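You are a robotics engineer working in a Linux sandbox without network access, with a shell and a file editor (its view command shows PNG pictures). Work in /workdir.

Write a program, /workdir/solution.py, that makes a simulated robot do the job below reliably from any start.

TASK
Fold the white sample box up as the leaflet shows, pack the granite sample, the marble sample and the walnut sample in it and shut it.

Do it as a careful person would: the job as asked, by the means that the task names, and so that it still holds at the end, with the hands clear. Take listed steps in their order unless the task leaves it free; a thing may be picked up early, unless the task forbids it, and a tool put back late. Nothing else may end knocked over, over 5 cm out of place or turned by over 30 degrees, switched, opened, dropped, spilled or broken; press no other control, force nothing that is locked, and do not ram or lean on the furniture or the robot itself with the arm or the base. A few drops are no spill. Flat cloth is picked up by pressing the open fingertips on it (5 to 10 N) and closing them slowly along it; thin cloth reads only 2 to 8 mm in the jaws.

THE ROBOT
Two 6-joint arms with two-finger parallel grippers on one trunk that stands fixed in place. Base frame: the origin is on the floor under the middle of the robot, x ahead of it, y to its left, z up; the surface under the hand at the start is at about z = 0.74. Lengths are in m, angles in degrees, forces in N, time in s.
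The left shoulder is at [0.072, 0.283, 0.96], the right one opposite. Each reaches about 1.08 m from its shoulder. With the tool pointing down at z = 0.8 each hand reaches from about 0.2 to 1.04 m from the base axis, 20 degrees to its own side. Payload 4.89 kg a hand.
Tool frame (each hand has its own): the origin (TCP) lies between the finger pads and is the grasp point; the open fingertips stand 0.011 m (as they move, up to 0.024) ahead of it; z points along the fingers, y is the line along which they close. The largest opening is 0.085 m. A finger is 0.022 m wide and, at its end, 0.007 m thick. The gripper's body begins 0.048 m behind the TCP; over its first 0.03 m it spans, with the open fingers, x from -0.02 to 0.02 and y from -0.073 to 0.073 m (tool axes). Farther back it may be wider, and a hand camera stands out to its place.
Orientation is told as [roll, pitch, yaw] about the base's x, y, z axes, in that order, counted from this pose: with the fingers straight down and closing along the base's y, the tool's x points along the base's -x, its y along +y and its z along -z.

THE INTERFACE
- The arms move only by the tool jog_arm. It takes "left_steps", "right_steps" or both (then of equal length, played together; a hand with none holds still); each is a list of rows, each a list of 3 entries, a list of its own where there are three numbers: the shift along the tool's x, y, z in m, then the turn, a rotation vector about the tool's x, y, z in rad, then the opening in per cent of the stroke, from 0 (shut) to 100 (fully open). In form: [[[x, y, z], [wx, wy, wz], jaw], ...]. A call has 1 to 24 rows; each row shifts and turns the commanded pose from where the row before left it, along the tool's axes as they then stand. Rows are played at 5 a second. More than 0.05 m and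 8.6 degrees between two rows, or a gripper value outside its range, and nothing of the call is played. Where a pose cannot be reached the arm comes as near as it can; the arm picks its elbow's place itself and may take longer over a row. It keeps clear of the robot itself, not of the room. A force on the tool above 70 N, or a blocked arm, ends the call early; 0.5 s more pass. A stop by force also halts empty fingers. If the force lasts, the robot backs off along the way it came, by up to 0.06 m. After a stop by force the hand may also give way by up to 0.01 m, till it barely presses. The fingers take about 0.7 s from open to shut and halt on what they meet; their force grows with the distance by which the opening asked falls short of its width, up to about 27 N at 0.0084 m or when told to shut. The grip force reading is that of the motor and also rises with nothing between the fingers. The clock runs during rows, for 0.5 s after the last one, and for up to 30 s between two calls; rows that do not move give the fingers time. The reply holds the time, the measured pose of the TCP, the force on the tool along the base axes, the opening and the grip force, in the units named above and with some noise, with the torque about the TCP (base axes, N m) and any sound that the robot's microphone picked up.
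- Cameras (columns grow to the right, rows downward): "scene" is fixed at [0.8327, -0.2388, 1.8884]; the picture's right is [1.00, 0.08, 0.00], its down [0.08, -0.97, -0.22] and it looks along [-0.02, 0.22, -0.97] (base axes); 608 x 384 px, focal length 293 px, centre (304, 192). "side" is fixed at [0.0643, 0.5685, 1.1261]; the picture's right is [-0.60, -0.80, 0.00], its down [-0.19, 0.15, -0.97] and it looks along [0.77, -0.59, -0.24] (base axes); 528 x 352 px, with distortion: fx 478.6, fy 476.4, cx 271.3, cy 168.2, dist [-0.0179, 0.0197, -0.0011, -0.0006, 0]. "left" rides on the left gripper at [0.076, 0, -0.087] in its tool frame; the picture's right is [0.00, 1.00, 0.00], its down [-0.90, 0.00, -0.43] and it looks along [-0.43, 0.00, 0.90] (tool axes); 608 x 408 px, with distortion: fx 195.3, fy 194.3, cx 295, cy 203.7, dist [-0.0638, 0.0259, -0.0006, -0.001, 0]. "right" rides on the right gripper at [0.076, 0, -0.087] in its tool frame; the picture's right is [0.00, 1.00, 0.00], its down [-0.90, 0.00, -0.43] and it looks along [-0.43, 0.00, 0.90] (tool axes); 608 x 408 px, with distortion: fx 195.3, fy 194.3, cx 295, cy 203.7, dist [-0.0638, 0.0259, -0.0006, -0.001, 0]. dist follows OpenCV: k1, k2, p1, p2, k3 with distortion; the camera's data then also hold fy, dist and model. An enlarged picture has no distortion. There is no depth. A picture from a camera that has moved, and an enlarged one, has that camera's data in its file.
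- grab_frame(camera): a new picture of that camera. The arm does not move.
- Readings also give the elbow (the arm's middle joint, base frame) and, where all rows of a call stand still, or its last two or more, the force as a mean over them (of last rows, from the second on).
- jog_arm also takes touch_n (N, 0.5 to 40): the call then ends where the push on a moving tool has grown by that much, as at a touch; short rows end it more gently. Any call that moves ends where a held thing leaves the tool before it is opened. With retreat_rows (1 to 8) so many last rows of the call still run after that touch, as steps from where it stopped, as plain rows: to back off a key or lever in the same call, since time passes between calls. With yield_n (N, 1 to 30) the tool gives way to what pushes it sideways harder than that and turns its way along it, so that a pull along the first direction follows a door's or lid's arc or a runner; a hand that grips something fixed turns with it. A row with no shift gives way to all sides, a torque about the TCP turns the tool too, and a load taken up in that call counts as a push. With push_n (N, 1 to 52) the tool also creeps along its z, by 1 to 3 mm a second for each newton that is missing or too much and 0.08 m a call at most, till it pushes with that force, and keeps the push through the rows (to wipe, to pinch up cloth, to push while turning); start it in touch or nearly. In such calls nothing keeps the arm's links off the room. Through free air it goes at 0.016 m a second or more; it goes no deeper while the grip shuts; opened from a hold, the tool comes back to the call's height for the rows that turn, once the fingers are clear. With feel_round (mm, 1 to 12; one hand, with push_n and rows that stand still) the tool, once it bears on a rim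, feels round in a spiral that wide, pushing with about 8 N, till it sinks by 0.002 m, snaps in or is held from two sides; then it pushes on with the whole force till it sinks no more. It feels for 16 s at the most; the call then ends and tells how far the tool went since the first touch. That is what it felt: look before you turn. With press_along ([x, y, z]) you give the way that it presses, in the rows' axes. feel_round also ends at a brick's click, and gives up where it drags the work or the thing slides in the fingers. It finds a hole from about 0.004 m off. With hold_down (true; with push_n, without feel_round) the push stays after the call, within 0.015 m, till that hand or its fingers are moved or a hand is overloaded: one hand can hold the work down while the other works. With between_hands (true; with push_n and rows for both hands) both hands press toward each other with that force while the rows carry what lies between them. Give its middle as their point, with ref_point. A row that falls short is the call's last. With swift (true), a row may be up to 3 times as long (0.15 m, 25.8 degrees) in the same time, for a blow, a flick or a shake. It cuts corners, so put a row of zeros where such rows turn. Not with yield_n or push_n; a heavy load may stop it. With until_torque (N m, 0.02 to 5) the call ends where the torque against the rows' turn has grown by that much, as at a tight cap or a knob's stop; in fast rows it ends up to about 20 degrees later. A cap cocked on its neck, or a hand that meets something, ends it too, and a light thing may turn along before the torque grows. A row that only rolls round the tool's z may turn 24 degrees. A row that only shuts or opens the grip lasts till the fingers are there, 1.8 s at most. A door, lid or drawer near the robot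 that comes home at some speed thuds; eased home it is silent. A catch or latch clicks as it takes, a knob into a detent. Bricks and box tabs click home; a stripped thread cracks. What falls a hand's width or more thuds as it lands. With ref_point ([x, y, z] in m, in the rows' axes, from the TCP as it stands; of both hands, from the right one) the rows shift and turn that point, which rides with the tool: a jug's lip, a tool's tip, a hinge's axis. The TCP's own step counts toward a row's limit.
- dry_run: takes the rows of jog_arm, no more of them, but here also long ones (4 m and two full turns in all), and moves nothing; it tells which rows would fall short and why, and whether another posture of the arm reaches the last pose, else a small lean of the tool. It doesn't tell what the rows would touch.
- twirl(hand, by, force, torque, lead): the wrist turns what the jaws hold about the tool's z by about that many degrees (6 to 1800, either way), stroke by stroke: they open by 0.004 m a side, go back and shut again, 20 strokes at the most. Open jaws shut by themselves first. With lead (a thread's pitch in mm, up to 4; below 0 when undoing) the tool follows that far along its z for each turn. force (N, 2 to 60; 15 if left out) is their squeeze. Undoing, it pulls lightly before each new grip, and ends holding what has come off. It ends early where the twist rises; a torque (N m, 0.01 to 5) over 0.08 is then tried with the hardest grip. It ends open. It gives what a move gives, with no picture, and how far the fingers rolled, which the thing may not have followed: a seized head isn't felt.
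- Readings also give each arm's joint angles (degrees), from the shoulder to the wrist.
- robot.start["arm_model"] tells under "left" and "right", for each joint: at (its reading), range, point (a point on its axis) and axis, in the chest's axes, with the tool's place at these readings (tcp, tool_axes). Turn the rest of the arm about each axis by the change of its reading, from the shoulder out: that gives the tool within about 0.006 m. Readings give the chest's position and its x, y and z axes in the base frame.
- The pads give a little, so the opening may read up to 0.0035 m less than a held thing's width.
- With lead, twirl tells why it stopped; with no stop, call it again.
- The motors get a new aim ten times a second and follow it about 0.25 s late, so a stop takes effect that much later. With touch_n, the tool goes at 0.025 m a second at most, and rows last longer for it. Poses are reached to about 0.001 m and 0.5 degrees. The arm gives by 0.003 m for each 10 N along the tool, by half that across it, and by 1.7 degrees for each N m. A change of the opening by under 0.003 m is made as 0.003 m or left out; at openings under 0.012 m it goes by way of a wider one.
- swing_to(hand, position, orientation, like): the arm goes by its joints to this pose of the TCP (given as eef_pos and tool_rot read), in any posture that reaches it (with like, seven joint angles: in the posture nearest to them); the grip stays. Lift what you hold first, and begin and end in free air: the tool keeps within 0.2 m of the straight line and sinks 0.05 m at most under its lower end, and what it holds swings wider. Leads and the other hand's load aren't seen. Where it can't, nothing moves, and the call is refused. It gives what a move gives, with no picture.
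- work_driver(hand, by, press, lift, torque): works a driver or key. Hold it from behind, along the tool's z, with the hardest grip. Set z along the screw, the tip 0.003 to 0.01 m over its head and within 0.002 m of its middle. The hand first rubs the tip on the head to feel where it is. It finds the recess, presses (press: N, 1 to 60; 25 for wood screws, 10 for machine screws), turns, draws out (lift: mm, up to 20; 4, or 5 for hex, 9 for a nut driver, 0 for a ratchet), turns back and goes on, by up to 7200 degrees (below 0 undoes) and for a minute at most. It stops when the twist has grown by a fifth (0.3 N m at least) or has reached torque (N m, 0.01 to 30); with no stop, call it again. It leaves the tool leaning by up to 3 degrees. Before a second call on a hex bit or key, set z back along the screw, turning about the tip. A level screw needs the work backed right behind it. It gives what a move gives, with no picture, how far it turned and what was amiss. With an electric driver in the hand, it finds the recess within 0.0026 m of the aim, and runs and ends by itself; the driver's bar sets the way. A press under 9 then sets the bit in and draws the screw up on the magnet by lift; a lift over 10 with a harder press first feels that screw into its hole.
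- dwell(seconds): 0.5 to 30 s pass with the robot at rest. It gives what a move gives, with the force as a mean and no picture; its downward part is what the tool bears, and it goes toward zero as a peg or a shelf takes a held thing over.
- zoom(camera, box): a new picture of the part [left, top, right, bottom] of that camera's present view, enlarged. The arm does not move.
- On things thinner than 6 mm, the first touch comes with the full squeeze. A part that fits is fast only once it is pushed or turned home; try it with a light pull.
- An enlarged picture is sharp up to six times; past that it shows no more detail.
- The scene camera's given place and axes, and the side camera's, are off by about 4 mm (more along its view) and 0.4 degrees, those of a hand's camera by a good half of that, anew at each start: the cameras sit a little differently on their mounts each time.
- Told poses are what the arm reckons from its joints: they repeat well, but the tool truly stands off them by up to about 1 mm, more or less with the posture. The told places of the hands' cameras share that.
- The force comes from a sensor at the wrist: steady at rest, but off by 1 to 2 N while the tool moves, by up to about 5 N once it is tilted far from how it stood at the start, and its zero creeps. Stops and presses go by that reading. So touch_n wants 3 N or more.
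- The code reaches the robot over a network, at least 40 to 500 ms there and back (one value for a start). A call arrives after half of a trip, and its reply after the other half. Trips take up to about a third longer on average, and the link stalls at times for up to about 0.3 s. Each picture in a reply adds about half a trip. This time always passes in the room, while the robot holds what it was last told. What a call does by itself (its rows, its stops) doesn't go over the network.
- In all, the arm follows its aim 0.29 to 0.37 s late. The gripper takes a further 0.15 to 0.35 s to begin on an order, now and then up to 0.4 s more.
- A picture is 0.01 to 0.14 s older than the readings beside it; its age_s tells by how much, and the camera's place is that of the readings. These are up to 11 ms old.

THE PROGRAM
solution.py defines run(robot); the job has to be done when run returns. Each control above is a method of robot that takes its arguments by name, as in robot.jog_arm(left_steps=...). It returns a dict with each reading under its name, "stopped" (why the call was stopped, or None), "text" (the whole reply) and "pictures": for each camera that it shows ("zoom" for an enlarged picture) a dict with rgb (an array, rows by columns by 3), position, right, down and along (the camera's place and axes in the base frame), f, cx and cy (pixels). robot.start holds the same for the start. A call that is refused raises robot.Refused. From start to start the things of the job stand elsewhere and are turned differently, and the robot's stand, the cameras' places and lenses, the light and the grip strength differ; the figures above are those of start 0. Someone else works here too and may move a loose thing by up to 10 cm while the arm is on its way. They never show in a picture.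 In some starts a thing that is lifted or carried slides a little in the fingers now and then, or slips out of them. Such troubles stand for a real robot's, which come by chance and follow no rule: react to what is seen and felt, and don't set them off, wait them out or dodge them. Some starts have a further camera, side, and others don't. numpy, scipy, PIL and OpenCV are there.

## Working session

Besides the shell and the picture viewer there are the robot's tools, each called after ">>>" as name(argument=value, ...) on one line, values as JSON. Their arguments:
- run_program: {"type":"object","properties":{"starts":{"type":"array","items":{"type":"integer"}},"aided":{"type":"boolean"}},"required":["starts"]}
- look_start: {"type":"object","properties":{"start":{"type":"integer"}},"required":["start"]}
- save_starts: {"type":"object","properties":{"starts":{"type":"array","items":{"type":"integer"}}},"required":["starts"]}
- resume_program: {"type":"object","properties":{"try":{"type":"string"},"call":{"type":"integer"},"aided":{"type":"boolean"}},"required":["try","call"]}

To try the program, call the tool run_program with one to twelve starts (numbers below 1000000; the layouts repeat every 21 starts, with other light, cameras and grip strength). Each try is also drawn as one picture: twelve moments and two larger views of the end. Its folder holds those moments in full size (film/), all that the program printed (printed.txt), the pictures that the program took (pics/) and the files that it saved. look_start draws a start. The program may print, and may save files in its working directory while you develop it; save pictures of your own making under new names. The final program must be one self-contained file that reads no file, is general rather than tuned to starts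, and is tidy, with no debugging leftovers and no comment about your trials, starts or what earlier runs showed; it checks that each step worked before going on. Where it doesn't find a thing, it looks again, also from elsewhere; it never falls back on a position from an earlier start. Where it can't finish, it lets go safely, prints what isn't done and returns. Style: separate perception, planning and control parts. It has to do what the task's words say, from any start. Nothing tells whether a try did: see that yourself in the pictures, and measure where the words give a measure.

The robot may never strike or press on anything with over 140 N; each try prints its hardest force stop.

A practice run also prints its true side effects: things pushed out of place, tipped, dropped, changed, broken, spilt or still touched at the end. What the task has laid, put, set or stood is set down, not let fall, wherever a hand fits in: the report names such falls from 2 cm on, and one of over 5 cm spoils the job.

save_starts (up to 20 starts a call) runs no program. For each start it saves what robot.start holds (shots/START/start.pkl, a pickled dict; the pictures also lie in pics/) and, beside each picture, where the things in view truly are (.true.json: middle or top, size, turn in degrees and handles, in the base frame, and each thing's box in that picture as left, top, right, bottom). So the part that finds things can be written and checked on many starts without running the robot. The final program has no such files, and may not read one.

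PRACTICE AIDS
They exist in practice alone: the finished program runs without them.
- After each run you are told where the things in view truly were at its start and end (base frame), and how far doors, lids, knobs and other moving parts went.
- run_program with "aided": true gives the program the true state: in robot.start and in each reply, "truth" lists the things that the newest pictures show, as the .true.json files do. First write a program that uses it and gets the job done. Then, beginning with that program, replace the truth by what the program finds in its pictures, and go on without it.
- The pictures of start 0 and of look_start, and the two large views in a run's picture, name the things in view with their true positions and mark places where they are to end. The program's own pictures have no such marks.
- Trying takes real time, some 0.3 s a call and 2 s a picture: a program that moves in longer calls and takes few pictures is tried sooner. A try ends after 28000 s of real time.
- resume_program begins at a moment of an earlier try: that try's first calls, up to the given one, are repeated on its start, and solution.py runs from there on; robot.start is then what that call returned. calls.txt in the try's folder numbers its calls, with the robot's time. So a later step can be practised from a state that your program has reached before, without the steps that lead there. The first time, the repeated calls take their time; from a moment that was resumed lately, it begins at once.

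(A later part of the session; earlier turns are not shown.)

>>> run_program(starts=[10], aided=true)

```text
start 10: the program ran to its end; ended at 10 s after 16 calls; force stops 0; side effects: none; picture: runs/002_start10/film.png
truly, at the start (base frame, m): white sample box middle [0.832, -0.105, 0.741], turned -179.0 degrees; granite sample middle [0.682, 0.089, 0.75], turned -164.0 degrees; white sample box inside top [0.832, -0.107, 0.743], turned -179.0 degrees; marble sample middle [0.802, 0.189, 0.75], turned -17.0 degrees; walnut sample middle [0.917, 0.185, 0.75], turned 68.0 degrees; white sample box right back ear middle [0.716, -0.23, 0.741], turned to 0.0 degrees (shut 90.0, open 0.0); white sample box right side middle [0.713, -0.107, 0.741], turned to 0.0 degrees (shut 90.0, open 0.0); white sample box right lid wing middle [0.727, -0.351, 0.741], turned to 0.0 degrees (shut 90.0, open 0.0); white sample box right front ear middle [0.712, 0.018, 0.741], turned to 0.0 degrees (shut 90.0, open 0.0); white sample box back wall middle [0.833, -0.229, 0.741], turned to -0.0 degrees (shut 90.0, open 0.0); white sample box lid middle [0.835, -0.347, 0.741], turned to 0.0 degrees (shut 90.0, open 0.0)
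truly, at the end (base frame, m): white sample box middle [0.832, -0.105, 0.741], turned -179.0 degrees; granite sample middle [0.682, 0.089, 0.75], turned -164.0 degrees; white sample box inside top [0.832, -0.107, 0.743], turned -179.0 degrees; marble sample middle [0.802, 0.189, 0.75], turned -17.0 degrees; walnut sample middle [0.917, 0.185, 0.75], turned 68.0 degrees; white sample box right lid wing middle [0.727, -0.351, 0.741], turned to 0.0 degrees (shut 90.0, open 0.0); white sample box right back ear middle [0.716, -0.23, 0.741], turned to 0.0 degrees (shut 90.0, open 0.0); white sample box lid flap middle [0.837, -0.46, 0.741], turned to 0.0 degrees (shut 90.0, open 0.0); white sample box lid middle [0.835, -0.347, 0.741], turned to 0.0 degrees (shut 90.0, open 0.0); white sample box right front ear middle [0.712, 0.018, 0.741], turned to 0.0 degrees (shut 90.0, open 0.0)
truly, parts that move: white sample box right back ear turns from 90 (shut) to 0 (open) degrees: 0 at the start, 0 to 0 on the way, 0 at the end; white sample box right side turns from 90 (shut) to 0 (open) degrees: 0 at the start, 0 to 0 on the way, 0 at the end; white sample box right lid wing turns from 90 (shut) to 0 (open) degrees: 0 at the start, 0 to 0 on the way, 0 at the end; white sample box right front ear turns from 90 (shut) to 0 (open) degrees: 0 at the start, 0 to 0 on the way, 0 at the end; white sample box back wall turns from 90 (shut) to 0 (open) degrees: -0 at the start, -0 to -0 on the way, -0 at the end; white sample box lid turns from 90 (shut) to 0 (open) degrees: 0 at the start, 0 to 0 on the way, 0 at the end; white sample box left back ear turns from 90 (shut) to 0 (open) degrees: 0 at the start, 0 to 0 on the way, 0 at the end; white sample box left lid wing turns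 from 90 (shut) to 0 (open) degrees: 0 at the start, 0 to 0 on the way, 0 at the end
th: 0.0
right_grip_force: 33.2
right_joint angles: [-21.7, -4.4, 0.0, 120.4, 116.1, 89.8, -21.8]
right_elbow: [0.0323, -0.4011, 1.384]
right joints allow a turn about the tool's z of: [190.0, -150.0]
chest position: [0.0002, 0.0, 0.9601]
chest axes: [[1.0, 0.0, 0.0], [0.0, 1.0, 0.0], [0.0, 0.0, 1.0]] dict_keys([])
{'stopped': None, 'text': 'right hand would fall short: row 2 (row 2: joint 3 at its end (1 is at the shoulder); short by 0.548 m and 0.0 degrees; no clear posture reaches the last pose from here)', 'right hand would fall short': 'row 2 (row 2: joint 3 at its end (1 is at the shoulder); short by 0.548 m and 0.0 degrees; no clear posture reaches the last pose from here)', 'truth': [{'name': 'white sample box', 'centre': [0.832, -0.105, 0.741], 'size': [0.193, 0.203, 0.003], 'yaw': -179.0, 'tilt': 0, 'foot_top_z': [0.74, 0.743]}, {'name': 'granite sample', 'centre': [0.682, 0.089, 0.75], 'size': [0.045, 0.09, 0.02], 'yaw': -164.0, 'tilt': 0, 'foot_top_z': [0.74, 0.76]}, {'name': 'white sample box inside', 'top': [0.832, -0.107, 0.743], 'size': [0.166, 0.166], 'yaw': -179.0}, {'name': 'marble sample', 'centre': [0.802, 0.189, 0.75], 'size': [0.045, 0.09, 0.02], 'yaw': -17.0, 'tilt': 0, 'foot_top_z': [0.74, 0.76]}, {'name': 'walnut sample', 'centre': [0.917, 0.185, 0.75], 'size': [0.045, 0.09, 0.02], 'yaw': 68.0, 'tilt': 0, 'foot_top_z': [0.74, 0.76]}, {'name': 'white sample box right lid wing', 'centre': [0.727, -0.351, 0.741], 'handles': [[0.716, -0.361, 0.741]], 'moves': 'turns', 'axis': [-0.02, 1.0, 0.0], 'pivot': [0.743, -0.348, 0.741], 'now': 0.0, 'shut_open': [90.0, 0.0]}, {'name': 'white sample box right back ear', 'centre': [0.716, -0.23, 0.741], 'handles': [[0.72, -0.248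, 0.741]], 'moves': 'turns', 'axis': [-1.0, -0.02, 0.0], 'pivot': [0.714, -0.205, 0.741], 'now': 0.0, 'shut_open': [90.0, 0.0]}, {'name': 'white sample box lid flap', 'centre': [0.837, -0.46, 0.741], 'handles': [[0.837, -0.47, 0.741]], 'moves': 'turns', 'axis': [-1.0, -0.02, 0.0], 'pivot': [0.837, -0.443, 0.741], 'now': 0.0, 'shut_open': [90.0, 0.0]}, {'name': 'white sample box lid', 'centre': [0.835, -0.347, 0.741], 'moves': 'turns', 'axis': [-1.0, -0.02, 0.0], 'pivot': [0.834, -0.25, 0.741], 'now': 0.0, 'shut_open': [90.0, 0.0]}, {'name': 'white sample box right front ear', 'centre': [0.712, 0.018, 0.741], 'handles': [[0.716, 0.039, 0.741]], 'moves': 'turns', 'axis': [1.0, 0.02, 0.0], 'pivot': [0.711, -0.009, 0.741], 'now': 0.0, 'shut_open': [90.0, 0.0]}], 'pictures': {}}
```

```bash
cd /workdir; ls -R runs/002_start10 | head -80; cat runs/002_start10/calls.txt | cut -c1-200; tail -n +2 runs/002_start10/printed.txt | cut -c1-300 | head -50
```

```text
runs/002_start10:
calls.txt
film
film.png
pics
printed.txt
solution.py

runs/002_start10/film:
00_0s.png
01_0s.png
02_5s.png
03_5s.png
04_5s.png
05_5s.png
06_10s.png
07_10s.png
08_10s.png
09_10s.png
10_10s.png
11_10s.png

runs/002_start10/pics:
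000_left.json
000_left.png
000_right.json
000_right.png
000_scene.json
000_scene.png
000_side.json
000_side.png
002_right.json
002_right.png
003_zoom.json
003_zoom.png
005_zoom.json
005_zoom.png
007_zoom.json
007_zoom.png
008_zoom.json
008_zoom.png
009_zoom.json
009_zoom.png
010_zoom.json
010_zoom.png
011_zoom.json
011_zoom.png
012_zoom.json
012_zoom.png
013_zoom.json
013_zoom.png
014_zoom.json
014_zoom.png
015_zoom.json
015_zoom.png
1 1.8 s swing_to
2 1.9 s grab_frame
3 2.1 s zoom
4 4.9 s swing_to
5 5.1 s zoom
6 5.3 s zoom
7 5.5 s zoom
8 5.7 s zoom
9 5.9 s zoom
10 6.2 s zoom
11 6.4 s zoom
12 6.6 s zoom
13 6.8 s zoom
14 7.1 s zoom
15 10.2 s jog_arm
16 10.3 s dry_run
time: 1.8
left_eef_pos: [0.5727, 0.2735, 1.0736]
left_tool_rot: [0.0, 0.0, 0.0]
left_contact_force: [0.0, 0.1, -0.2]
left_ft_torque: [-0.02, 0.01, 0.01]
left_gripper_width: 0.0851
left_grip_force: 0.0
left_joint angles: [1.4, 4.1, 0.0, 96.0, 100.1, 90.0, 1.4]
left_elbow: [0.09, 0.4122, 1.3842]
right_eef_pos: [0.8504, -0.2503, 1.0003]
right_tool_rot: [0.1, -29.6, 0.2]
right_contact_force: [-2.4, 0.2, 1.0]
right_ft_torque: [-0.03, -0.22, -0.04]
right_gripper_width: 0.0851
right_grip_force: 0.1
right_joint angles: [3.0, 33.0, 0.0, 80.3, 142.9, 91.3, 2.4]
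right_elbow: [0.2908, -0.401, 1.316]
chest position: [0.0003, -0.0001, 0.9601]
chest axes: [[1.0, 0.0, -0.0001], [0.0, 1.0, 0.0001], [0.0001, -0.0001, 1.0]]
taken
1.95 times; it has an f, cx and cy of its own (410, 608, 3)
time: 10.2
left_eef_pos: [0.5721, 0.2734, 1.0737]
left_tool_rot: [0.0, 0.0, 0.0]
left_contact_force: [0.3, 0.8, 0.0]
left_ft_torque: [-0.11, 0.05, -0.01]
left_gripper_width: 0.0851
left_grip_force: 0.1
left_joint angles: [1.4, 4.0, 0.0, 96.0, 100.1, 90.0, 1.4]
left_elbow: [0.089, 0.4121, 1.3841]
right_eef_pos: [0.5003, -0.4504, 0.97]
right_tool_rot: [0.1, -0.2, 0.1]
right_contact_force: [-0.7, 0.5, 0.1]
right_ft_torque: [-0.04, -0.09, -0.01]
right_gripper_width: 0.0
right_grip_force: 33.2
right_joint angles: [-21.7, -4.4, 0.0, 120.4, 116.1, 89.8, -21.8]
right_elbow: [0.0323, -0.4011, 1.384]
right joints allow a turn about the tool's z of: [190.0, -150.0]
chest position: [0.0002, 0.0, 0.9601]
chest axes: [[1.0, 0.0, 0.0], [0.0, 1.0, 0.0], [0.0, 0.0, 1.0]] dict_keys([])
{'stopped': None, 'text': 'right hand would fall short: row 2 (row 2: joint 3 at its end (1 is at the shoulder); short by 0.548 m and 0.0 degrees; no clear posture reaches the last pose from here)', 'right hand would fall short': 'row 2 (row 2: joint 3 at its end (1 is at the shoulder); short by 0.5
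```

View /workdir/runs/002_start10/pics/002_right.png

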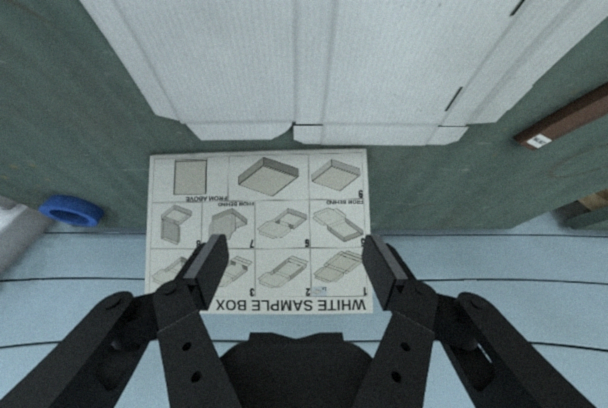

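```bash
cd /workdir; python3 - <<'E'
from PIL import Image
W=Image.new('RGB',(608*2,384*2))
for i,n in enumerate([7,8,9,10]):
    im=Image.open(f'runs/002_start10/pics/{n:03d}_zoom.png'); print(im.size)
    W.paste(im,(608*(i%2),384*(i//2)))
W.save('pics/m1.png')
E
```

```text
(608, 384)
(608, 384)
(608, 384)
(608, 384)
```

View /workdir/pics/m1.png

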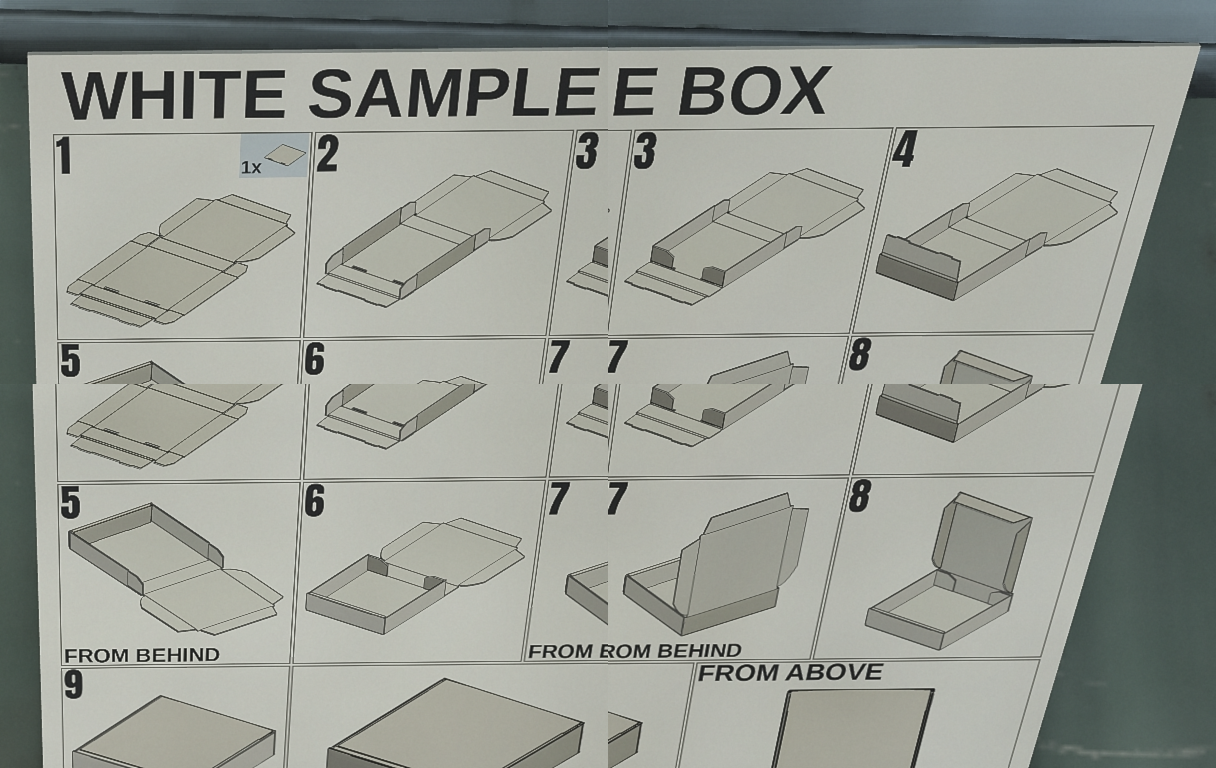

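View /workdir/runs/002_start10/pics/011_zoom.png

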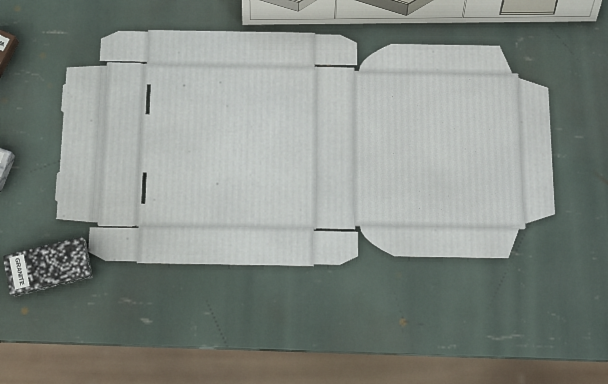

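```bash
cd /workdir; cat > geo.py <<'E'
import json,glob,numpy as np,cv2
from PIL import Image
def load(n):
    d=json.load(open(n+'.json')); d['rgb']=np.array(Image.open(n+'.png').convert('RGB')); return d
def proj(p,X):
    X=np.asarray(X,float); d=X-np.array(p['position'])
    x=d@np.array(p['right']); y=d@np.array(p['down']); z=d@np.array(p['along'])
    x=x/z;y=y/z
    if 'dist' in p and p['dist'] is not None:
        k1,k2,p1,p2,k3=p['dist']; r2=x*x+y*y; s=1+k1*r2+k2*r2**2+k3*r2**3
        x,y=x*s+2*p1*x*y+p2*(r2+2*x*x),y*s+p1*(r2+2*y*y)+2*p2*x*y
    return np.stack([p['f']*x+p['cx'],p.get('fy',p['f'])*y+p['cy']],-1)
E
python3 - <<'E'
import json,glob,numpy as np
from collections import defaultdict
acc=defaultdict(lambda: defaultdict(list))
for s in range(20):
    th={}
    for f in glob.glob(f'shots/{s}/pics/*.true.json'):
        for t in json.load(open(f))['things']: th[t['name']]=t
    b=th['white sample box']; c=np.array(b['centre'])
    # yaw from pivots
    a=np.radians(b['yaw'])
    try:
        d=np.array(th['white sample box lid']['pivot'])-np.array(th['white sample box inner wall']['pivot'])
        a=np.arctan2(d[1],d[0])-np.pi/2
    except KeyError: pass
    R=np.array([[np.cos(a),-np.sin(a),0],[np.sin(a),np.cos(a),0],[0,0,1]])
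    for n,t in th.items():
        if 'moves' in t:
            acc[n]['centre'].append(R.T@(np.array(t['centre'])-c))
            acc[n]['pivot'].append(R.T@(np.array(t['pivot'])-c))
            acc[n]['axis'].append(R.T@np.array(t['axis'])/1000)
            if 'handles' in t: acc[n]['handle'].append(R.T@(np.array(t['handles'][0])-c))
for n,v in acc.items():
    print(n[17:],len(v['centre']),{k:np.round(np.mean(x,0)*1000,1).tolist() for k,x in v.items()})
E
python3 - <<'E'
import sys; sys.path.insert(0,'/workdir')
from geo import *
# rectify the zooms
c=np.array([0.832,-0.105,0.743]); a=np.radians(-179)
R=np.array([[np.cos(a),-np.sin(a),0],[np.sin(a),np.cos(a),0],[0,0,1]])
S=3000
v,u=np.meshgrid(np.arange(-0.22,0.40,1/S),np.arange(-0.16,0.16,1/S))
X=np.stack([u,v,0*u],-1)@R.T+c
out=np.zeros(X.shape,np.uint8)
for n in [11,12,13,14,15]:
    try: p=load(f'/workdir/runs/002_start10/pics/{n:03d}_zoom')
    except: continue
    q=proj(p,X).astype(np.float32)
    im=cv2.remap(p['rgb'],q[...,0],q[...,1],cv2.INTER_CUBIC)
    m=(q[...,0]>1)&(q[...,0]<606)&(q[...,1]>1)&(q[...,1]<382)
    out[m]=im[m]
for y in np.arange(-0.2,0.41,0.05):
    px=int((y+0.22)*S); cv2.line(out,(px,0),(px,15),(255,255,0)); cv2.putText(out,f'{y*1000:.0f}',(px,30),0,0.5,(255,255,0))
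for x in np.arange(-0.15,0.16,0.05):
    px=int((x+0.16)*S); cv2.line(out,(0,px),(15,px),(255,255,0)); cv2.putText(out,f'{x*1000:.0f}',(15,px),0,0.5,(255,255,0))
Image.fromarray(out).save('/workdir/pics/rect.png')
E
```

```text
right side 20 {'centre': [118.1, 0.1, 0.0], 'pivot': [96.6, -0.0, 0.0], 'axis': [0.0, -1.0, 0.0]}
right back ear 20 {'centre': [117.9, 122.7, 0.0], 'pivot': [118.7, 98.3, 0.0], 'axis': [1.0, 0.0, 0.0], 'handle': [113.6, 140.8, 0.0]}
right front ear 20 {'centre': [118.0, -125.2, 0.0], 'pivot': [118.8, -98.0, 0.0], 'axis': [-1.0, -0.0, 0.0], 'handle': [113.8, -146.1, 0.0]}
back wall 20 {'centre': [0.0, 123.3, 0.0], 'pivot': [-0.1, 101.6, 0.0], 'axis': [1.0, 0.0, 0.0]}
right lid wing 19 {'centre': [108.7, 244.2, 0.0], 'pivot': [91.9, 241.4, 0.0], 'axis': [0.0, -1.0, 0.0], 'handle': [119.0, 253.7, 0.0]}
front wall 16 {'centre': [-0.0, -123.4, 0.0], 'pivot': [-0.0, -101.6, 0.0], 'axis': [-1.0, -0.0, 0.0]}
wall top 14 {'centre': [-0.2, -148.2, 0.0], 'pivot': [-0.1, -144.6, 0.0], 'axis': [-1.0, 0.0, 0.0]}
lid 17 {'centre': [-0.2, 241.3, 0.0], 'pivot': [-0.2, 144.7, 0.0], 'axis': [1.0, 0.0, 0.0]}
inner wall 14 {'centre': [-0.2, -172.6, 0.0], 'pivot': [-0.2, -151.4, 0.0], 'axis': [-1.0, 0.0, 0.0], 'handle': [-0.3, -185.8, 0.0]}
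left side 13 {'centre': [-118.1, -0.2, 0.0], 'pivot': [-96.4, 0.0, 0.0], 'axis': [-0.0, 1.0, 0.0]}
left back ear 16 {'centre': [-118.0, 122.5, 0.0], 'pivot': [-118.8, 98.2, 0.0], 'axis': [1.0, 0.0, 0.0], 'handle': [-109.3, 140.6, 0.0]}
lid flap 9 {'centre': [-0.5, 354.9, 0.0], 'pivot': [-0.4, 337.7, 0.0], 'axis': [1.0, 0.0, 0.0], 'handle': [-0.3, 364.7, 0.0]}
left lid wing 8 {'centre': [-109.1, 244.1, 0.0], 'pivot': [-92.3, 241.0, 0.0], 'axis': [-0.0, 1.0, 0.0], 'handle': [-119.4, 253.5, 0.0]}
left front ear 2 {'centre': [-118.5, -125.2, 0.0], 'pivot': [-119.0, -97.9, 0.0], 'axis': [-1.0, 0.0, 0.0], 'handle': [-109.4, -145.9, 0.0]}
```

View /workdir/pics/rect.png

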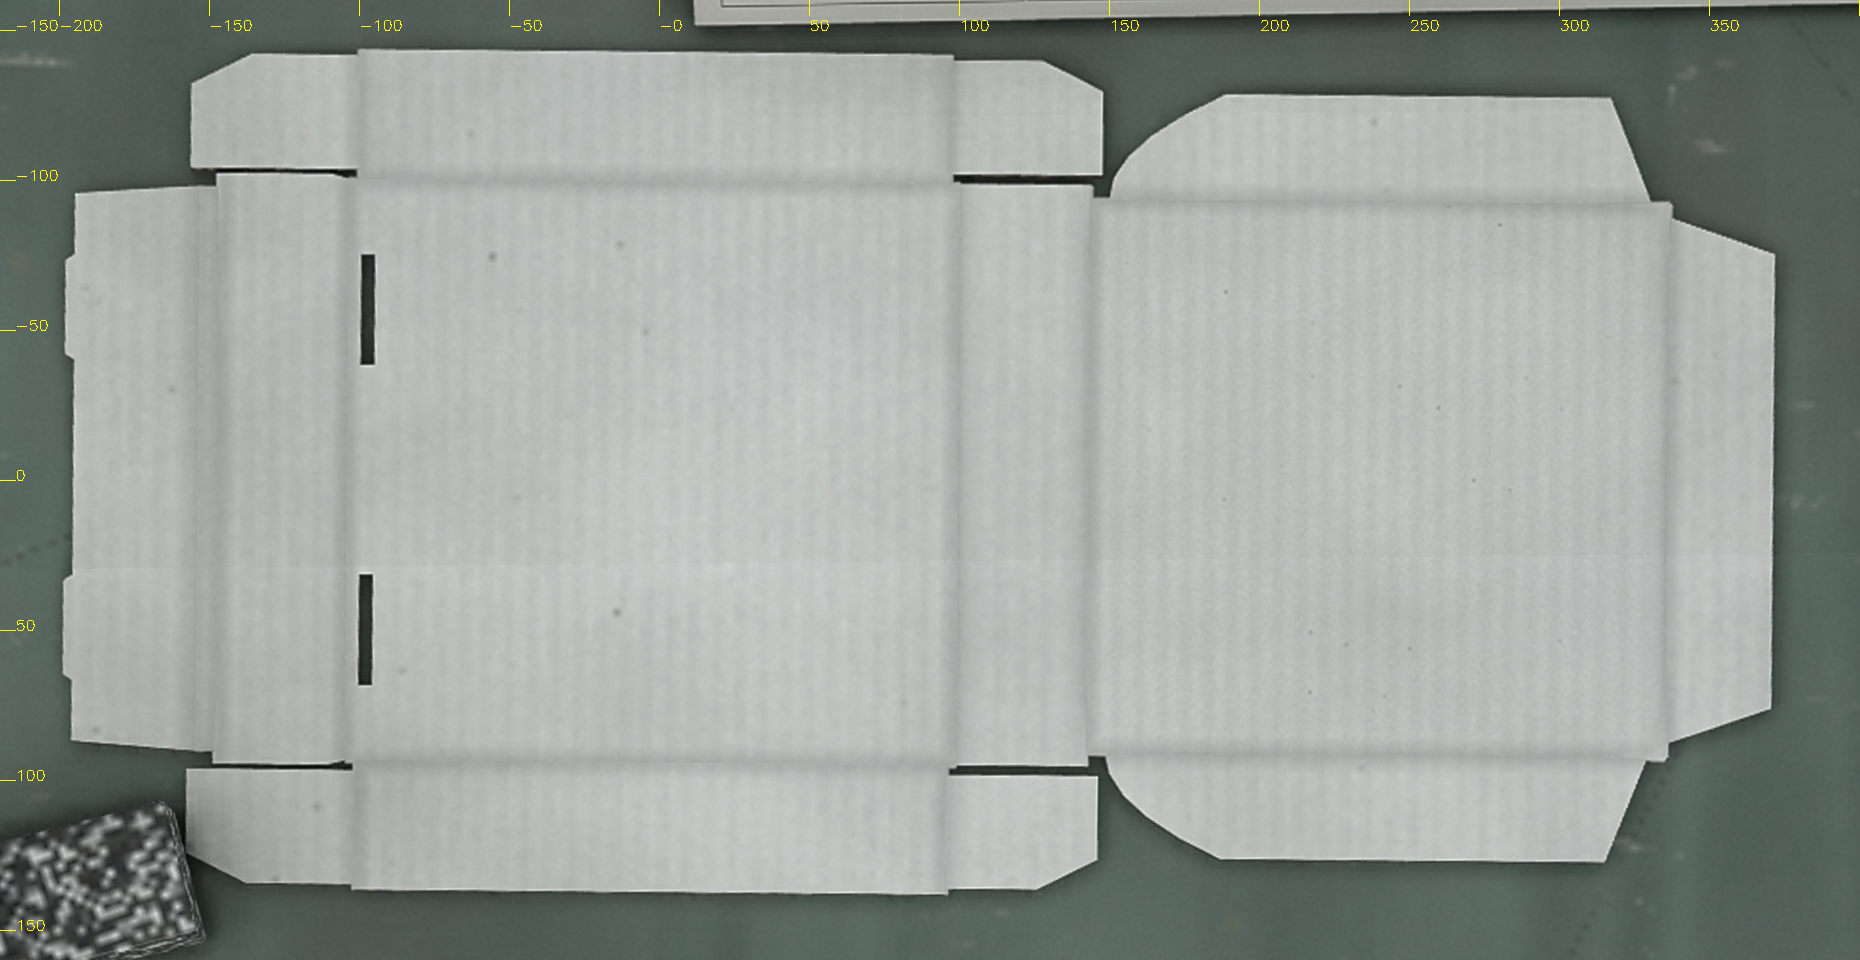

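```bash
cd /workdir; pip list 2>/dev/null | head -30; cat > lib0.py <<'E'
import numpy as np, json, math
from scipy.spatial.transform import Rotation as Rot
from PIL import Image
np.set_printoptions(precision=4,suppress=True,linewidth=200)
R0=np.diag([-1.,1.,-1.])
def toR(rpy): return Rot.from_euler('xyz',rpy,degrees=True).as_matrix()@R0
def toRPY(R): return Rot.from_matrix(R@R0.T).as_euler('xyz',degrees=True)
def rot(axis,deg):
    a=np.asarray(axis,float); return Rot.from_rotvec(a/np.linalg.norm(a)*np.radians(deg)).as_matrix()
X,Y,Z=np.eye(3)
def savepic(p,name):
    Image.fromarray(np.asarray(p['rgb']).astype(np.uint8)).save(name+'.png')
    json.dump({k:(np.asarray(v).tolist()) for k,v in p.items() if k!='rgb'},open(name+'.json','w'))
def proj(p,P):
    d=np.asarray(P,float)-np.array(p['position'])
    x=d@np.array(p['right']); y=d@np.array(p['down']); z=d@np.array(p['along'])
    x=x/z;y=y/z
    if p.get('dist') is not None:
        k1,k2,p1,p2,k3=p['dist']; r2=x*x+y*y; s=1+k1*r2+k2*r2**2+k3*r2**3
        x,y=x*s+2*p1*x*y+p2*(r2+2*x*x),y*s+p1*(r2+2*y*y)+2*p2*x*y
    return np.stack([p['f']*x+p['cx'],p.get('fy',p['f'])*y+p['cy']],-1)
SHORT={'right side':'RS','left side':'LS','right front ear':'RFE','left front ear':'LFE','right back ear':'RBE','left back ear':'LBE','front wall':'FW','wall top':'WT','inner wall':'IW','back wall':'BW','lid':'LID','right lid wing':'RW','left lid wing':'LW','lid flap':'FL'}
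class Rig:
    def __init__(s,robot):
        s.r=robot; s.last=robot.start; s.cmd={}; s.jaw={}; s.T={}; s.cams=dict(robot.start.get('pictures',{}))
        for h in ('left','right'):
            s.sync(h); s.jaw[h]=float(np.clip(s.last[h+'_gripper_width']/0.085*100,0,100))
        s.take(robot.start)
    def take(s,r):
        if 'left_eef_pos' in r: s.last=r
        s.seen=[]
        for t in r.get('truth') or []:
            s.T[t['name'].replace('white sample box ','')]=t; s.seen.append(t['name'].replace('white sample box ',''))
        return r
    def pose(s,h): return np.array(s.last[h+'_eef_pos']),toR(s.last[h+'_tool_rot'])
    def F(s,h): return np.array(s.last[h+'_contact_force'])
    def sync(s,h): s.cmd[h]=s.pose(h)
    def boxframe(s):
        b=s.T['white sample box']; a=b['yaw']
        o=np.array(b['centre']); o[2]=0.74
        return o,rot(Z,a)
    def angles(s):
        b=s.T.get('white sample box',{})
        return f"box {b.get('centre')} y{b.get('yaw')} t{b.get('tilt')} "+' '.join(f"{v}={s.T[k]['now']:.0f}" for k,v in SHORT.items() if k in s.seen and abs(s.T[k]['now'])>0.4)
    def path(s,h,wps,step=0.04,turn=8.0):
        p,R=s.cmd[h]; out=[]; j=s.jaw[h]
        for w in wps:
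            q,Q=np.asarray(w[0],float),w[1]
            if len(w)>2 and w[2] is not None: j=w[2]
            rv=Rot.from_matrix(R.T@Q).as_rotvec()
            n=max(1,math.ceil(np.linalg.norm(q-p)/step-1e-6),math.ceil(np.degrees(np.linalg.norm(rv))/turn-1e-6))
            for i in range(1,n+1): out.append((p+(q-p)*i/n,R@Rot.from_rotvec(rv*i/n).as_matrix(),j))
            p,R=q,Q
        return out
    def move(s,left=None,right=None,step=0.04,turn=8.0,**kw):
        P={h:s.path(h,w,step,turn) for h,w in (('left',left),('right',right)) if w}
        n=max(len(v) for v in P.values())
        for v in P.values(): v+=[v[-1]]*(n-len(v))
        for a in range(0,n,24):
            args={}
            for h,v in P.items():
                p,R=s.cmd[h]; rows=[]
                for q,Q,j in v[a:a+24]:
                    rows.append([(R.T@(q-p)).tolist(),Rot.from_matrix(R.T@Q).as_rotvec().tolist(),float(j)]); p,R=q,Q; s.jaw[h]=j
                s.cmd[h]=(p,R); args[h+'_steps']=rows
            r=s.take(s.r.jog_arm(**args,**kw))
            if r['stopped'] or 'push_n' in kw:
                for h in P: s.sync(h)
                if r['stopped']: break
        return r
    def swing(s,h,p,R,**kw):
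        r=s.take(s.r.swing_to(hand=h,position=list(map(float,p)),orientation=toRPY(R).tolist(),**kw)); s.cmd[h]=(np.array(p,float),R); return r
    def look(s,cam='scene'):
        r=s.take(s.r.grab_frame(camera=cam)); s.cams[cam]=r['pictures'][cam]; return s.cams[cam]
    def zoom(s,cam,P,size):
        c=s.cams[cam]; u,v=proj(c,P); d=np.linalg.norm(np.array(P)-c['position']); w=size/d*c['f']/2
        H,W=c['rgb'].shape[:2]; hh=w*H/W
        u=np.clip(u,w,W-w); v=np.clip(v,hh,H-hh)
        r=s.take(s.r.zoom(camera=cam,box=[int(max(0,u-w)),int(max(0,v-hh)),int(min(W,u+w)),int(min(H,v+hh))])); return r['pictures']['zoom']
    def log(s,tag,hs=('left','right')):
        t=f"{tag} t={s.last['time']} "
        for h in hs:
            p,R=s.pose(h); t+=f"| {h[0]} e={np.round((p-s.cmd[h][0])*1000,1)} z={p[2]:.4f} F={np.round(s.F(h),1)} "
        print(t,'|',s.angles(), s.last['stopped'] or '')
E
cat > e1.py <<'E'
def run(robot):
    g=Rig(robot); g.look('side')
    o,B=g.boxframe(); W=lambda u,v,z:o+B@np.array([u,v,z])/1000
    D=B@rot(Z,180)@R0   # tool down, x along +u
    RL=rot(B@X,30)@D
    if (RL@Z)[1]>0: RL=rot(B@X,-30)@D
    g.move(left=[(W(0,-50,120),RL,0)],right=[(W(146+11,40,150),D,0)])
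    g.log('above')
    g.move(left=[(W(0,-50,35),RL)],right=[(W(146+11,40,35),D)])
    g.log('near')
    r=g.move(right=[(W(146+11,40,5),D)],step=0.003,touch_n=3); print(r['text'])
    g.log('touch')
    g.move(right=[g.cmd['right']]*2); g.log('stay')
    r=g.move(left=[(W(0,-50,5),RL)],step=0.003,touch_n=10)
    g.log('touchL')
    g.move(left=[g.cmd['left']]*2); g.log('stay')
    p,R=g.cmd['left']; g.move(left=[(p-Z*0.002,R)]); g.log('press')
    for i in range(4):
        p,R=g.cmd['right']; g.move(right=[(p+Z*0.0004,R)]*3); g.log('up')
    p,R=g.cmd['right']; g.move(right=[(p-Z*0.0006,R)]*3); g.log('dn')
    z0=(g.cmd['right'][0][2]-0.74)*1000
    g.zoom('side',W(130,30,20),0.25)
    for u in (152,151,150,149,148):
        g.move(right=[(W(u,40,z0),D)]*3); g.log(f'in{u}')
    for a in range(10,100,10):
        rr=43.1-2
        g.move(right=[(W(96.5+11+rr*np.cos(np.radians(a)),40,z0+rr*np.sin(np.radians(a))),D)],step=0.003); g.log(f'arc{a}')
        if a in(30,60,90): g.zoom('side',W(130,30,20),0.25)
    p,R=g.cmd['right']; g.move(right=[(p+B@X*0.06,R)],step=0.005); g.log('release')
    g.take(robot.dwell(seconds=5)); g.log('dwell')
    g.zoom('side',W(130,30,20),0.25)
E
cat lib0.py e1.py > solution.py
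cat > mont.py <<'E'
import sys,glob
from PIL import Image,ImageDraw
fs=[]
cols=int(sys.argv[1]); sc=float(sys.argv[2])
for a in sys.argv[3:]: fs+=sorted(glob.glob(a))
ims=[Image.open(f).convert('RGB') for f in fs]
w=int(max(i.size[0] for i in ims)*sc); h=int(max(i.size[1] for i in ims)*sc)
M=Image.new('RGB',(w*cols,h*((len(ims)+cols-1)//cols)))
for k,(f,i) in enumerate(zip(fs,ims)):
    i=i.resize((int(i.size[0]*sc),int(i.size[1]*sc)),Image.LANCZOS); ImageDraw.Draw(i).text((3,3),f.split('/')[-1][:-4],fill=(255,255,0))
    M.paste(i,(w*(k%cols),h*(k//cols)))
M.save('/workdir/pics/m.png'); print(len(ims),M.size)
E
```

```text
(no output)
```

>>> run_program(starts=[10], aided=true)

```text
start 10: the program ran to its end; ended at 50 s after 34 calls; force stops 0; side effects: sample box is still touched; picture: runs/003_start10/film.png
truly, at the start (base frame, m): white sample box middle [0.832, -0.105, 0.741], turned -179.0 degrees; granite sample middle [0.682, 0.089, 0.75], turned -164.0 degrees; white sample box inside top [0.832, -0.107, 0.743], turned -179.0 degrees; marble sample middle [0.802, 0.189, 0.75], turned -17.0 degrees; walnut sample middle [0.917, 0.185, 0.75], turned 68.0 degrees; white sample box right back ear middle [0.716, -0.23, 0.741], turned to 0.0 degrees (shut 90.0, open 0.0); white sample box right side middle [0.713, -0.107, 0.741], turned to 0.0 degrees (shut 90.0, open 0.0); white sample box right lid wing middle [0.727, -0.351, 0.741], turned to 0.0 degrees (shut 90.0, open 0.0); white sample box right front ear middle [0.712, 0.018, 0.741], turned to 0.0 degrees (shut 90.0, open 0.0); white sample box back wall middle [0.833, -0.229, 0.741], turned to -0.0 degrees (shut 90.0, open 0.0); white sample box lid middle [0.835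, -0.347, 0.741], turned to 0.0 degrees (shut 90.0, open 0.0)
truly, at the end (base frame, m): white sample box middle [0.833, -0.105, 0.741], turned -179.0 degrees; granite sample middle [0.682, 0.089, 0.75], turned -164.0 degrees; white sample box inside top [0.833, -0.107, 0.743], turned -179.0 degrees; marble sample middle [0.802, 0.189, 0.75], turned -17.0 degrees; walnut sample middle [0.917, 0.185, 0.75], turned 68.0 degrees; white sample box front wall middle [0.83, 0.018, 0.742], turned to 0.0 degrees (shut 90.0, open 0.0); white sample box right side middle [0.715, -0.108, 0.742], turned to 1.1 degrees (shut 90.0, open 0.0); white sample box wall top middle [0.83, 0.043, 0.742], turned to -0.0 degrees (shut 90.0, open 0.0); white sample box right back ear middle [0.718, -0.23, 0.742], turned to 0.0 degrees (shut 90.0, open 0.0); white sample box inner wall middle [0.829, 0.067, 0.742], turned to -0.0 degrees (shut 90.0, open 0.0); white sample box left side middle [0.951, -0.102, 0.742], turned to 0.0 degrees (shut 90.0, open 0.0); white sample box right front ear middle [0.712, 0.018, 0.742], turned to 0.0 degrees (shut 90.0, open 0.0); white sample box left front ear middle [0.948, 0.023, 0.742], turned to 0.0 degrees (shut 90.0, open 0.0); white sample box back wall middle [0.836, -0.228, 0.741], turned to 0.0 degrees (shut 90.0, open 0.0); white sample box left back ear middle [0.954, -0.225, 0.742], turned to 0.0 degrees (shut 90.0, open 0.0); white sample box right lid wing middle [0.73, -0.352, 0.742], turned to 0.0 degrees (shut 90.0, open 0.0)
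truly, parts that move: white sample box right back ear turns from 90 (shut) to 0 (open) degrees: 0 at the start, 0 to 0 on the way, 0 at the end; white sample box right side turns from 90 (shut) to 0 (open) degrees: 0 at the start, 0 to 1.1 on the way, 1.1 at the end; white sample box right lid wing turns from 90 (shut) to 0 (open) degrees: 0 at the start, 0 to 0 on the way, 0 at the end; white sample box right front ear turns from 90 (shut) to 0 (open) degrees: 0 at the start, 0 to 0 on the way, 0 at the end; white sample box back wall turns from 90 (shut) to 0 (open) degrees: -0 at the start, -0 to -0 on the way, 0 at the end; white sample box lid turns from 90 (shut) to 0 (open) degrees: 0 at the start, 0 to 0 on the way, 0 at the end; white sample box front wall turns from 90 (shut) to 0 (open) degrees: -0 at the start, -0 to -0 on the way, 0 at the end; white sample box wall top turns from 90 (shut) to 0 (open) degrees: 0 at the start, 0 to 0 on the way, -0 at the end
2, -0.105, 0.741] y-179.0 t0  
in152 t=22.1 | l e=[0.  0.  1.6] z=0.7653 F=[0.3 0.2 5.5] | r e=[-0.6  0.1  0.4] z=0.7657 F=[-0.3  0.6  0.6]  | box [0.832, -0.105, 0.741] y-179.0 t0  
in151 t=23.5 | l e=[0.  0.  1.6] z=0.7653 F=[-0.3  0.2  5.7] | r e=[ 0.2  0.5 -0.3] z=0.7650 F=[-0.7 -0.2  0.7]  | box [0.832, -0.105, 0.741] y-179.0 t0  
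in150 t=24.9 | l e=[0.  0.  1.6] z=0.7653 F=[0.5 0.1 5. ] | r e=[-0.4  0.5 -0.2] z=0.7651 F=[-2.6 -0.1  0.7]  | box [0.832, -0.105, 0.741] y-179.0 t0  
in149 t=26.4 | l e=[0.3 0.2 1.6] z=0.7653 F=[1.5 0.1 4.9] | r e=[-0.7  0.3  0.1] z=0.7654 F=[-3.2 -0.3  0.9]  | box [0.832, -0.105, 0.741] y-179.0 t0  
in148 t=27.8 | l e=[0.6 0.3 1.5] z=0.7652 F=[2.6 0.5 4.8] | r e=[-0.6  0.2  0. ] z=0.7653 F=[-4.2 -0.3  1.3]  | box [0.833, -0.105, 0.741] y-179.0 t0  
arc10 t=29.2 | l e=[0.6 0.3 1.4] z=0.7651 F=[2.2 0.6 5.5] | r e=[0.2 0.3 0.2] z=0.7726 F=[-0.3  0.1 -0.5]  | box [0.833, -0.105, 0.741] y-179.0 t0 RS=1 
arc20 t=30.6 | l e=[0.6 0.3 1.5] z=0.7652 F=[2.2 0.6 5.2] | r e=[-0.1  0.3 -0.2] z=0.7792 F=[-1.1  0.3  0. ]  | box [0.833, -0.105, 0.741] y-179.0 t0 RS=1 
arc30 t=32.0 | l e=[0.6 0.3 1.4] z=0.7651 F=[2.6 0.5 5.4] | r e=[-0.4  0.4  0.5] z=0.7863 F=[-1.1  0.2  0.3]  | box [0.833, -0.105, 0.741] y-179.0 t0 RS=1 
arc40 t=33.7 | l e=[0.6 0.3 1.4] z=0.7651 F=[2.3 0.4 5. ] | r e=[-0.5  0.7  0.7] z=0.7924 F=[-0.3  0.9  0. ]  | box [0.833, -0.105, 0.741] y-179.0 t0 RS=1 
arc50 t=35.1 | l e=[0.6 0.3 1.4] z=0.7651 F=[2.5 0.6 5.4] | r e=[-0.5  0.1  0.1] z=0.7969 F=[-1.   0.2 -0.2]  | box [0.833, -0.105, 0.741] y-179.0 t0 RS=1 
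arc60 t=36.5 | l e=[0.6 0.3 1.4] z=0.7651 F=[2.2 0.5 5.4] | r e=[0.1 0.  0. ] z=0.8009 F=[-0.8  0.4  0.4]  | box [0.833, -0.105, 0.741] y-179.0 t0 RS=1 
arc70 t=38.1 | l e=[0.6 0.3 1.5] z=0.7652 F=[1.6 0.5 5.4] | r e=[0.  0.2 0.3] z=0.8042 F=[-0.6  0.8  0.4]  | box [0.833, -0.105, 0.741] y-179.0 t0 RS=1 
arc80 t=39.5 | l e=[0.6 0.3 1.5] z=0.7652 F=[1.9 0.4 5.4] | r e=[0.2 0.2 0.8] z=0.8066 F=[-0.9  0.6  0.4]  | box [0.833, -0.105, 0.741] y-179.0 t0 RS=1 
arc90 t=41.0 | l e=[0.6 0.3 1.4] z=0.7651 F=[2.1 0.5 5.3] | r e=[-0.1  0.3  0.6] z=0.8070 F=[-1.1  0.3  0.5]  | box [0.833, -0.105, 0.741] y-179.0 t0 RS=1 
release t=44.4 | l e=[0.6 0.3 1.4] z=0.7651 F=[2.3 0.4 5.4] | r e=[ 0.2 -0.1  0.3] z=0.8067 F=[-0.1  0.5  0.1]  | box [0.833, -0.105, 0.741] y-179.0 t0 RS=1 
dwell t=50.0 | l e=[0.5 0.3 1.5] z=0.7652 F=[1.9 0.7 5.2] | r e=[ 0.2 -0.2  0.3] z=0.8067 F=[-0.2  0.5  0.3]  | box [0.833, -0.105, 0.741] y-179.0 t0 RS=1
```

```bash
cd /workdir; head -36 runs/003_start10/printed.txt | cut -c1-220; python3 mont.py 2 1 'runs/003_start10/pics/*zoom.png'
```

```text
above t=4.3 | l e=[-0.1 -0.1  0.5] z=0.8605 F=[0.6 1.2 0.1] | r e=[0.1 0.  0.4] z=0.8904 F=[-0.9  0.6  0.2]  | box [0.832, -0.105, 0.741] y-179.0 t0  
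near t=5.9 | l e=[ 0.1 -0.3  1.2] z=0.7762 F=[0.8 0.7 0.5] | r e=[0.6 0.4 0.6] z=0.7756 F=[-0.7  0.4  1.1]  | box [0.832, -0.105, 0.741] y-179.0 t0  
time: 7.7
left_eef_pos: [0.8311, -0.0553, 0.7763]
left_tool_rot: [-30.0, 0.0, 0.8]
left_contact_force: [0.8, 0.8, 0.3]
left_ft_torque: [-0.09, 0.11, -0.05]
left_gripper_width: 0.0
left_grip_force: 21.5
left_joint angles: [15.6, 64.9, 0.0, 50.9, 125.0, 61.3, 18.8]
left_elbow: [0.429, 0.3099, 1.14]
right_eef_pos: [0.6764, -0.1476, 0.7643]
right_tool_rot: [-0.2, 0.0, 1.0]
right_contact_force: [-0.1, 0.5, 1.9]
right_ft_torque: [-0.03, 0.0, 0.02]
right_gripper_width: 0.0
right_grip_force: 33.2
right_joint angles: [12.5, 41.2, 0.0, 93.0, 134.2, 90.2, 11.4]
right_elbow: [0.3323, -0.3531, 1.28]
right joints allow a turn about the tool's z of: [160.0, -180.0]
chest position: [0.0002, 0.0, 0.9601]
chest axes: [[1.0, 0.0, 0.0], [0.0, 1.0, 0.0], [0.0, 0.0, 1.0]]
stopped in row 6 (right hand): the force on the tool changed by as much as was asked; the commanded pose now lies on the row's line, as far along as the tool got
touch t=7.7 | l e=[-0.  -0.3  1.3] z=0.7763 F=[0.8 0.8 0.3] | r e=[0. 0. 0.] z=0.7643 F=[-0.1  0.5  1.9]  | box [0.832, -0.105, 0.741] y-179.0 t0  stopped in row 6 (right hand): the force on the tool changed by as much a
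stay t=9.0 | l e=[-0.  -0.3  1.3] z=0.7763 F=[0.8 0.6 0.1] | r e=[0. 0. 0.] z=0.7643 F=[-0.3  0.4  1.3]  | box [0.832, -0.105, 0.741] y-179.0 t0  
touchL t=11.2 | l e=[0. 0. 0.] z=0.7657 F=[0.6 0.5 2.5] | r e=[-0.1  0.   0.2] z=0.7645 F=[-0.2  0.8  1. ]  | box [0.832, -0.105, 0.741] y-179.0 t0  stopped in row 8 (left hand): the force on the tool changed by as much 
stay t=12.4 | l e=[-0.1  0.   0. ] z=0.7657 F=[ 0.7 -0.1  2.4] | r e=[-0.1  0.   0.1] z=0.7644 F=[-0.1  0.8  1.1]  | box [0.832, -0.105, 0.741] y-179.0 t0  
press t=13.4 | l e=[-0.1  0.   1.6] z=0.7653 F=[0.1 0.5 5.4] | r e=[-0.1  0.   0.1] z=0.7644 F=[-0.2  0.8  1. ]  | box [0.832, -0.105, 0.741] y-179.0 t0  
up t=14.8 | l e=[-0.1  0.   1.6] z=0.7653 F=[0.1 0.3 5.2] | r e=[-0.1  0.  -0.3] z=0.7644 F=[-0.2  0.9  0.9]  | box [0.832, -0.105, 0.741] y-179.0 t0  
up t=16.2 | l e=[-0.1  0.   1.6] z=0.7653 F=[0.  0.2 5.2] | r e=[-0.3  0.2  0.4] z=0.7655 F=[0.2 0.6 1. ]  | box [0.832, -0.105, 0.741] y-179.0 t0  
up t=17.7 | l e=[0.  0.  1.6] z=0.7653 F=[0.1 0.1 5.3] | r e=[-0.4  0.2 -0.1] z=0.7654 F=[-0.1  0.3  0.9]  | box [0.832, -0.105, 0.741] y-179.0 t0  
up t=19.1 | l e=[0.  0.  1.6] z=0.7653 F=[0.2 0.4 5.7] | r e=[-0.4  0.2 -0.4] z=0.7655 F=[-0.2  0.2  1. ]  | box [0.832, -0.105, 0.741] y-179.0 t0  
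dn t=20.5 | l e=[0.  0.  1.6] z=0.7653 F=[0.2 0.2 5.6] | r e=[-0.4  0.2  0.1] z=0.7654 F=[-0.1  0.1  0.7]  | box [0.832, -0.105, 0.741] y-179.0 t0  
in152 t=22.1 | l e=[0.  0.  1.6] z=0.7653 F=[0.3 0.2 5.5] | r e=[-0.6  0.1  0.4] z=0.7657 F=[-0.3  0.6  0.6]  | box [0.832, -0.105, 0.741] y-179.0 t0  
in151 t=23.5 | l e=[0.  0.  1.6] z=0.7653 F=[-0.3  0.2  5.7] | r e=[ 0.2  0.5 -0.3] z=0.7650 F=[-0.7 -0.2  0.7]  | box [0.832, -0.105, 0.741] y-179.0 t0  
in150 t=24.9 | l e=[0.  0.  1.6] z=0.7653 F=[0.5 0.1 5. ] | r e=[-0.4  0.5 -0.2] z=0.7651 F=[-2.6 -0.1  0.7]  | box [0.832, -0.105, 0.741] y-179.0 t0  
5 (1056, 1062)
```

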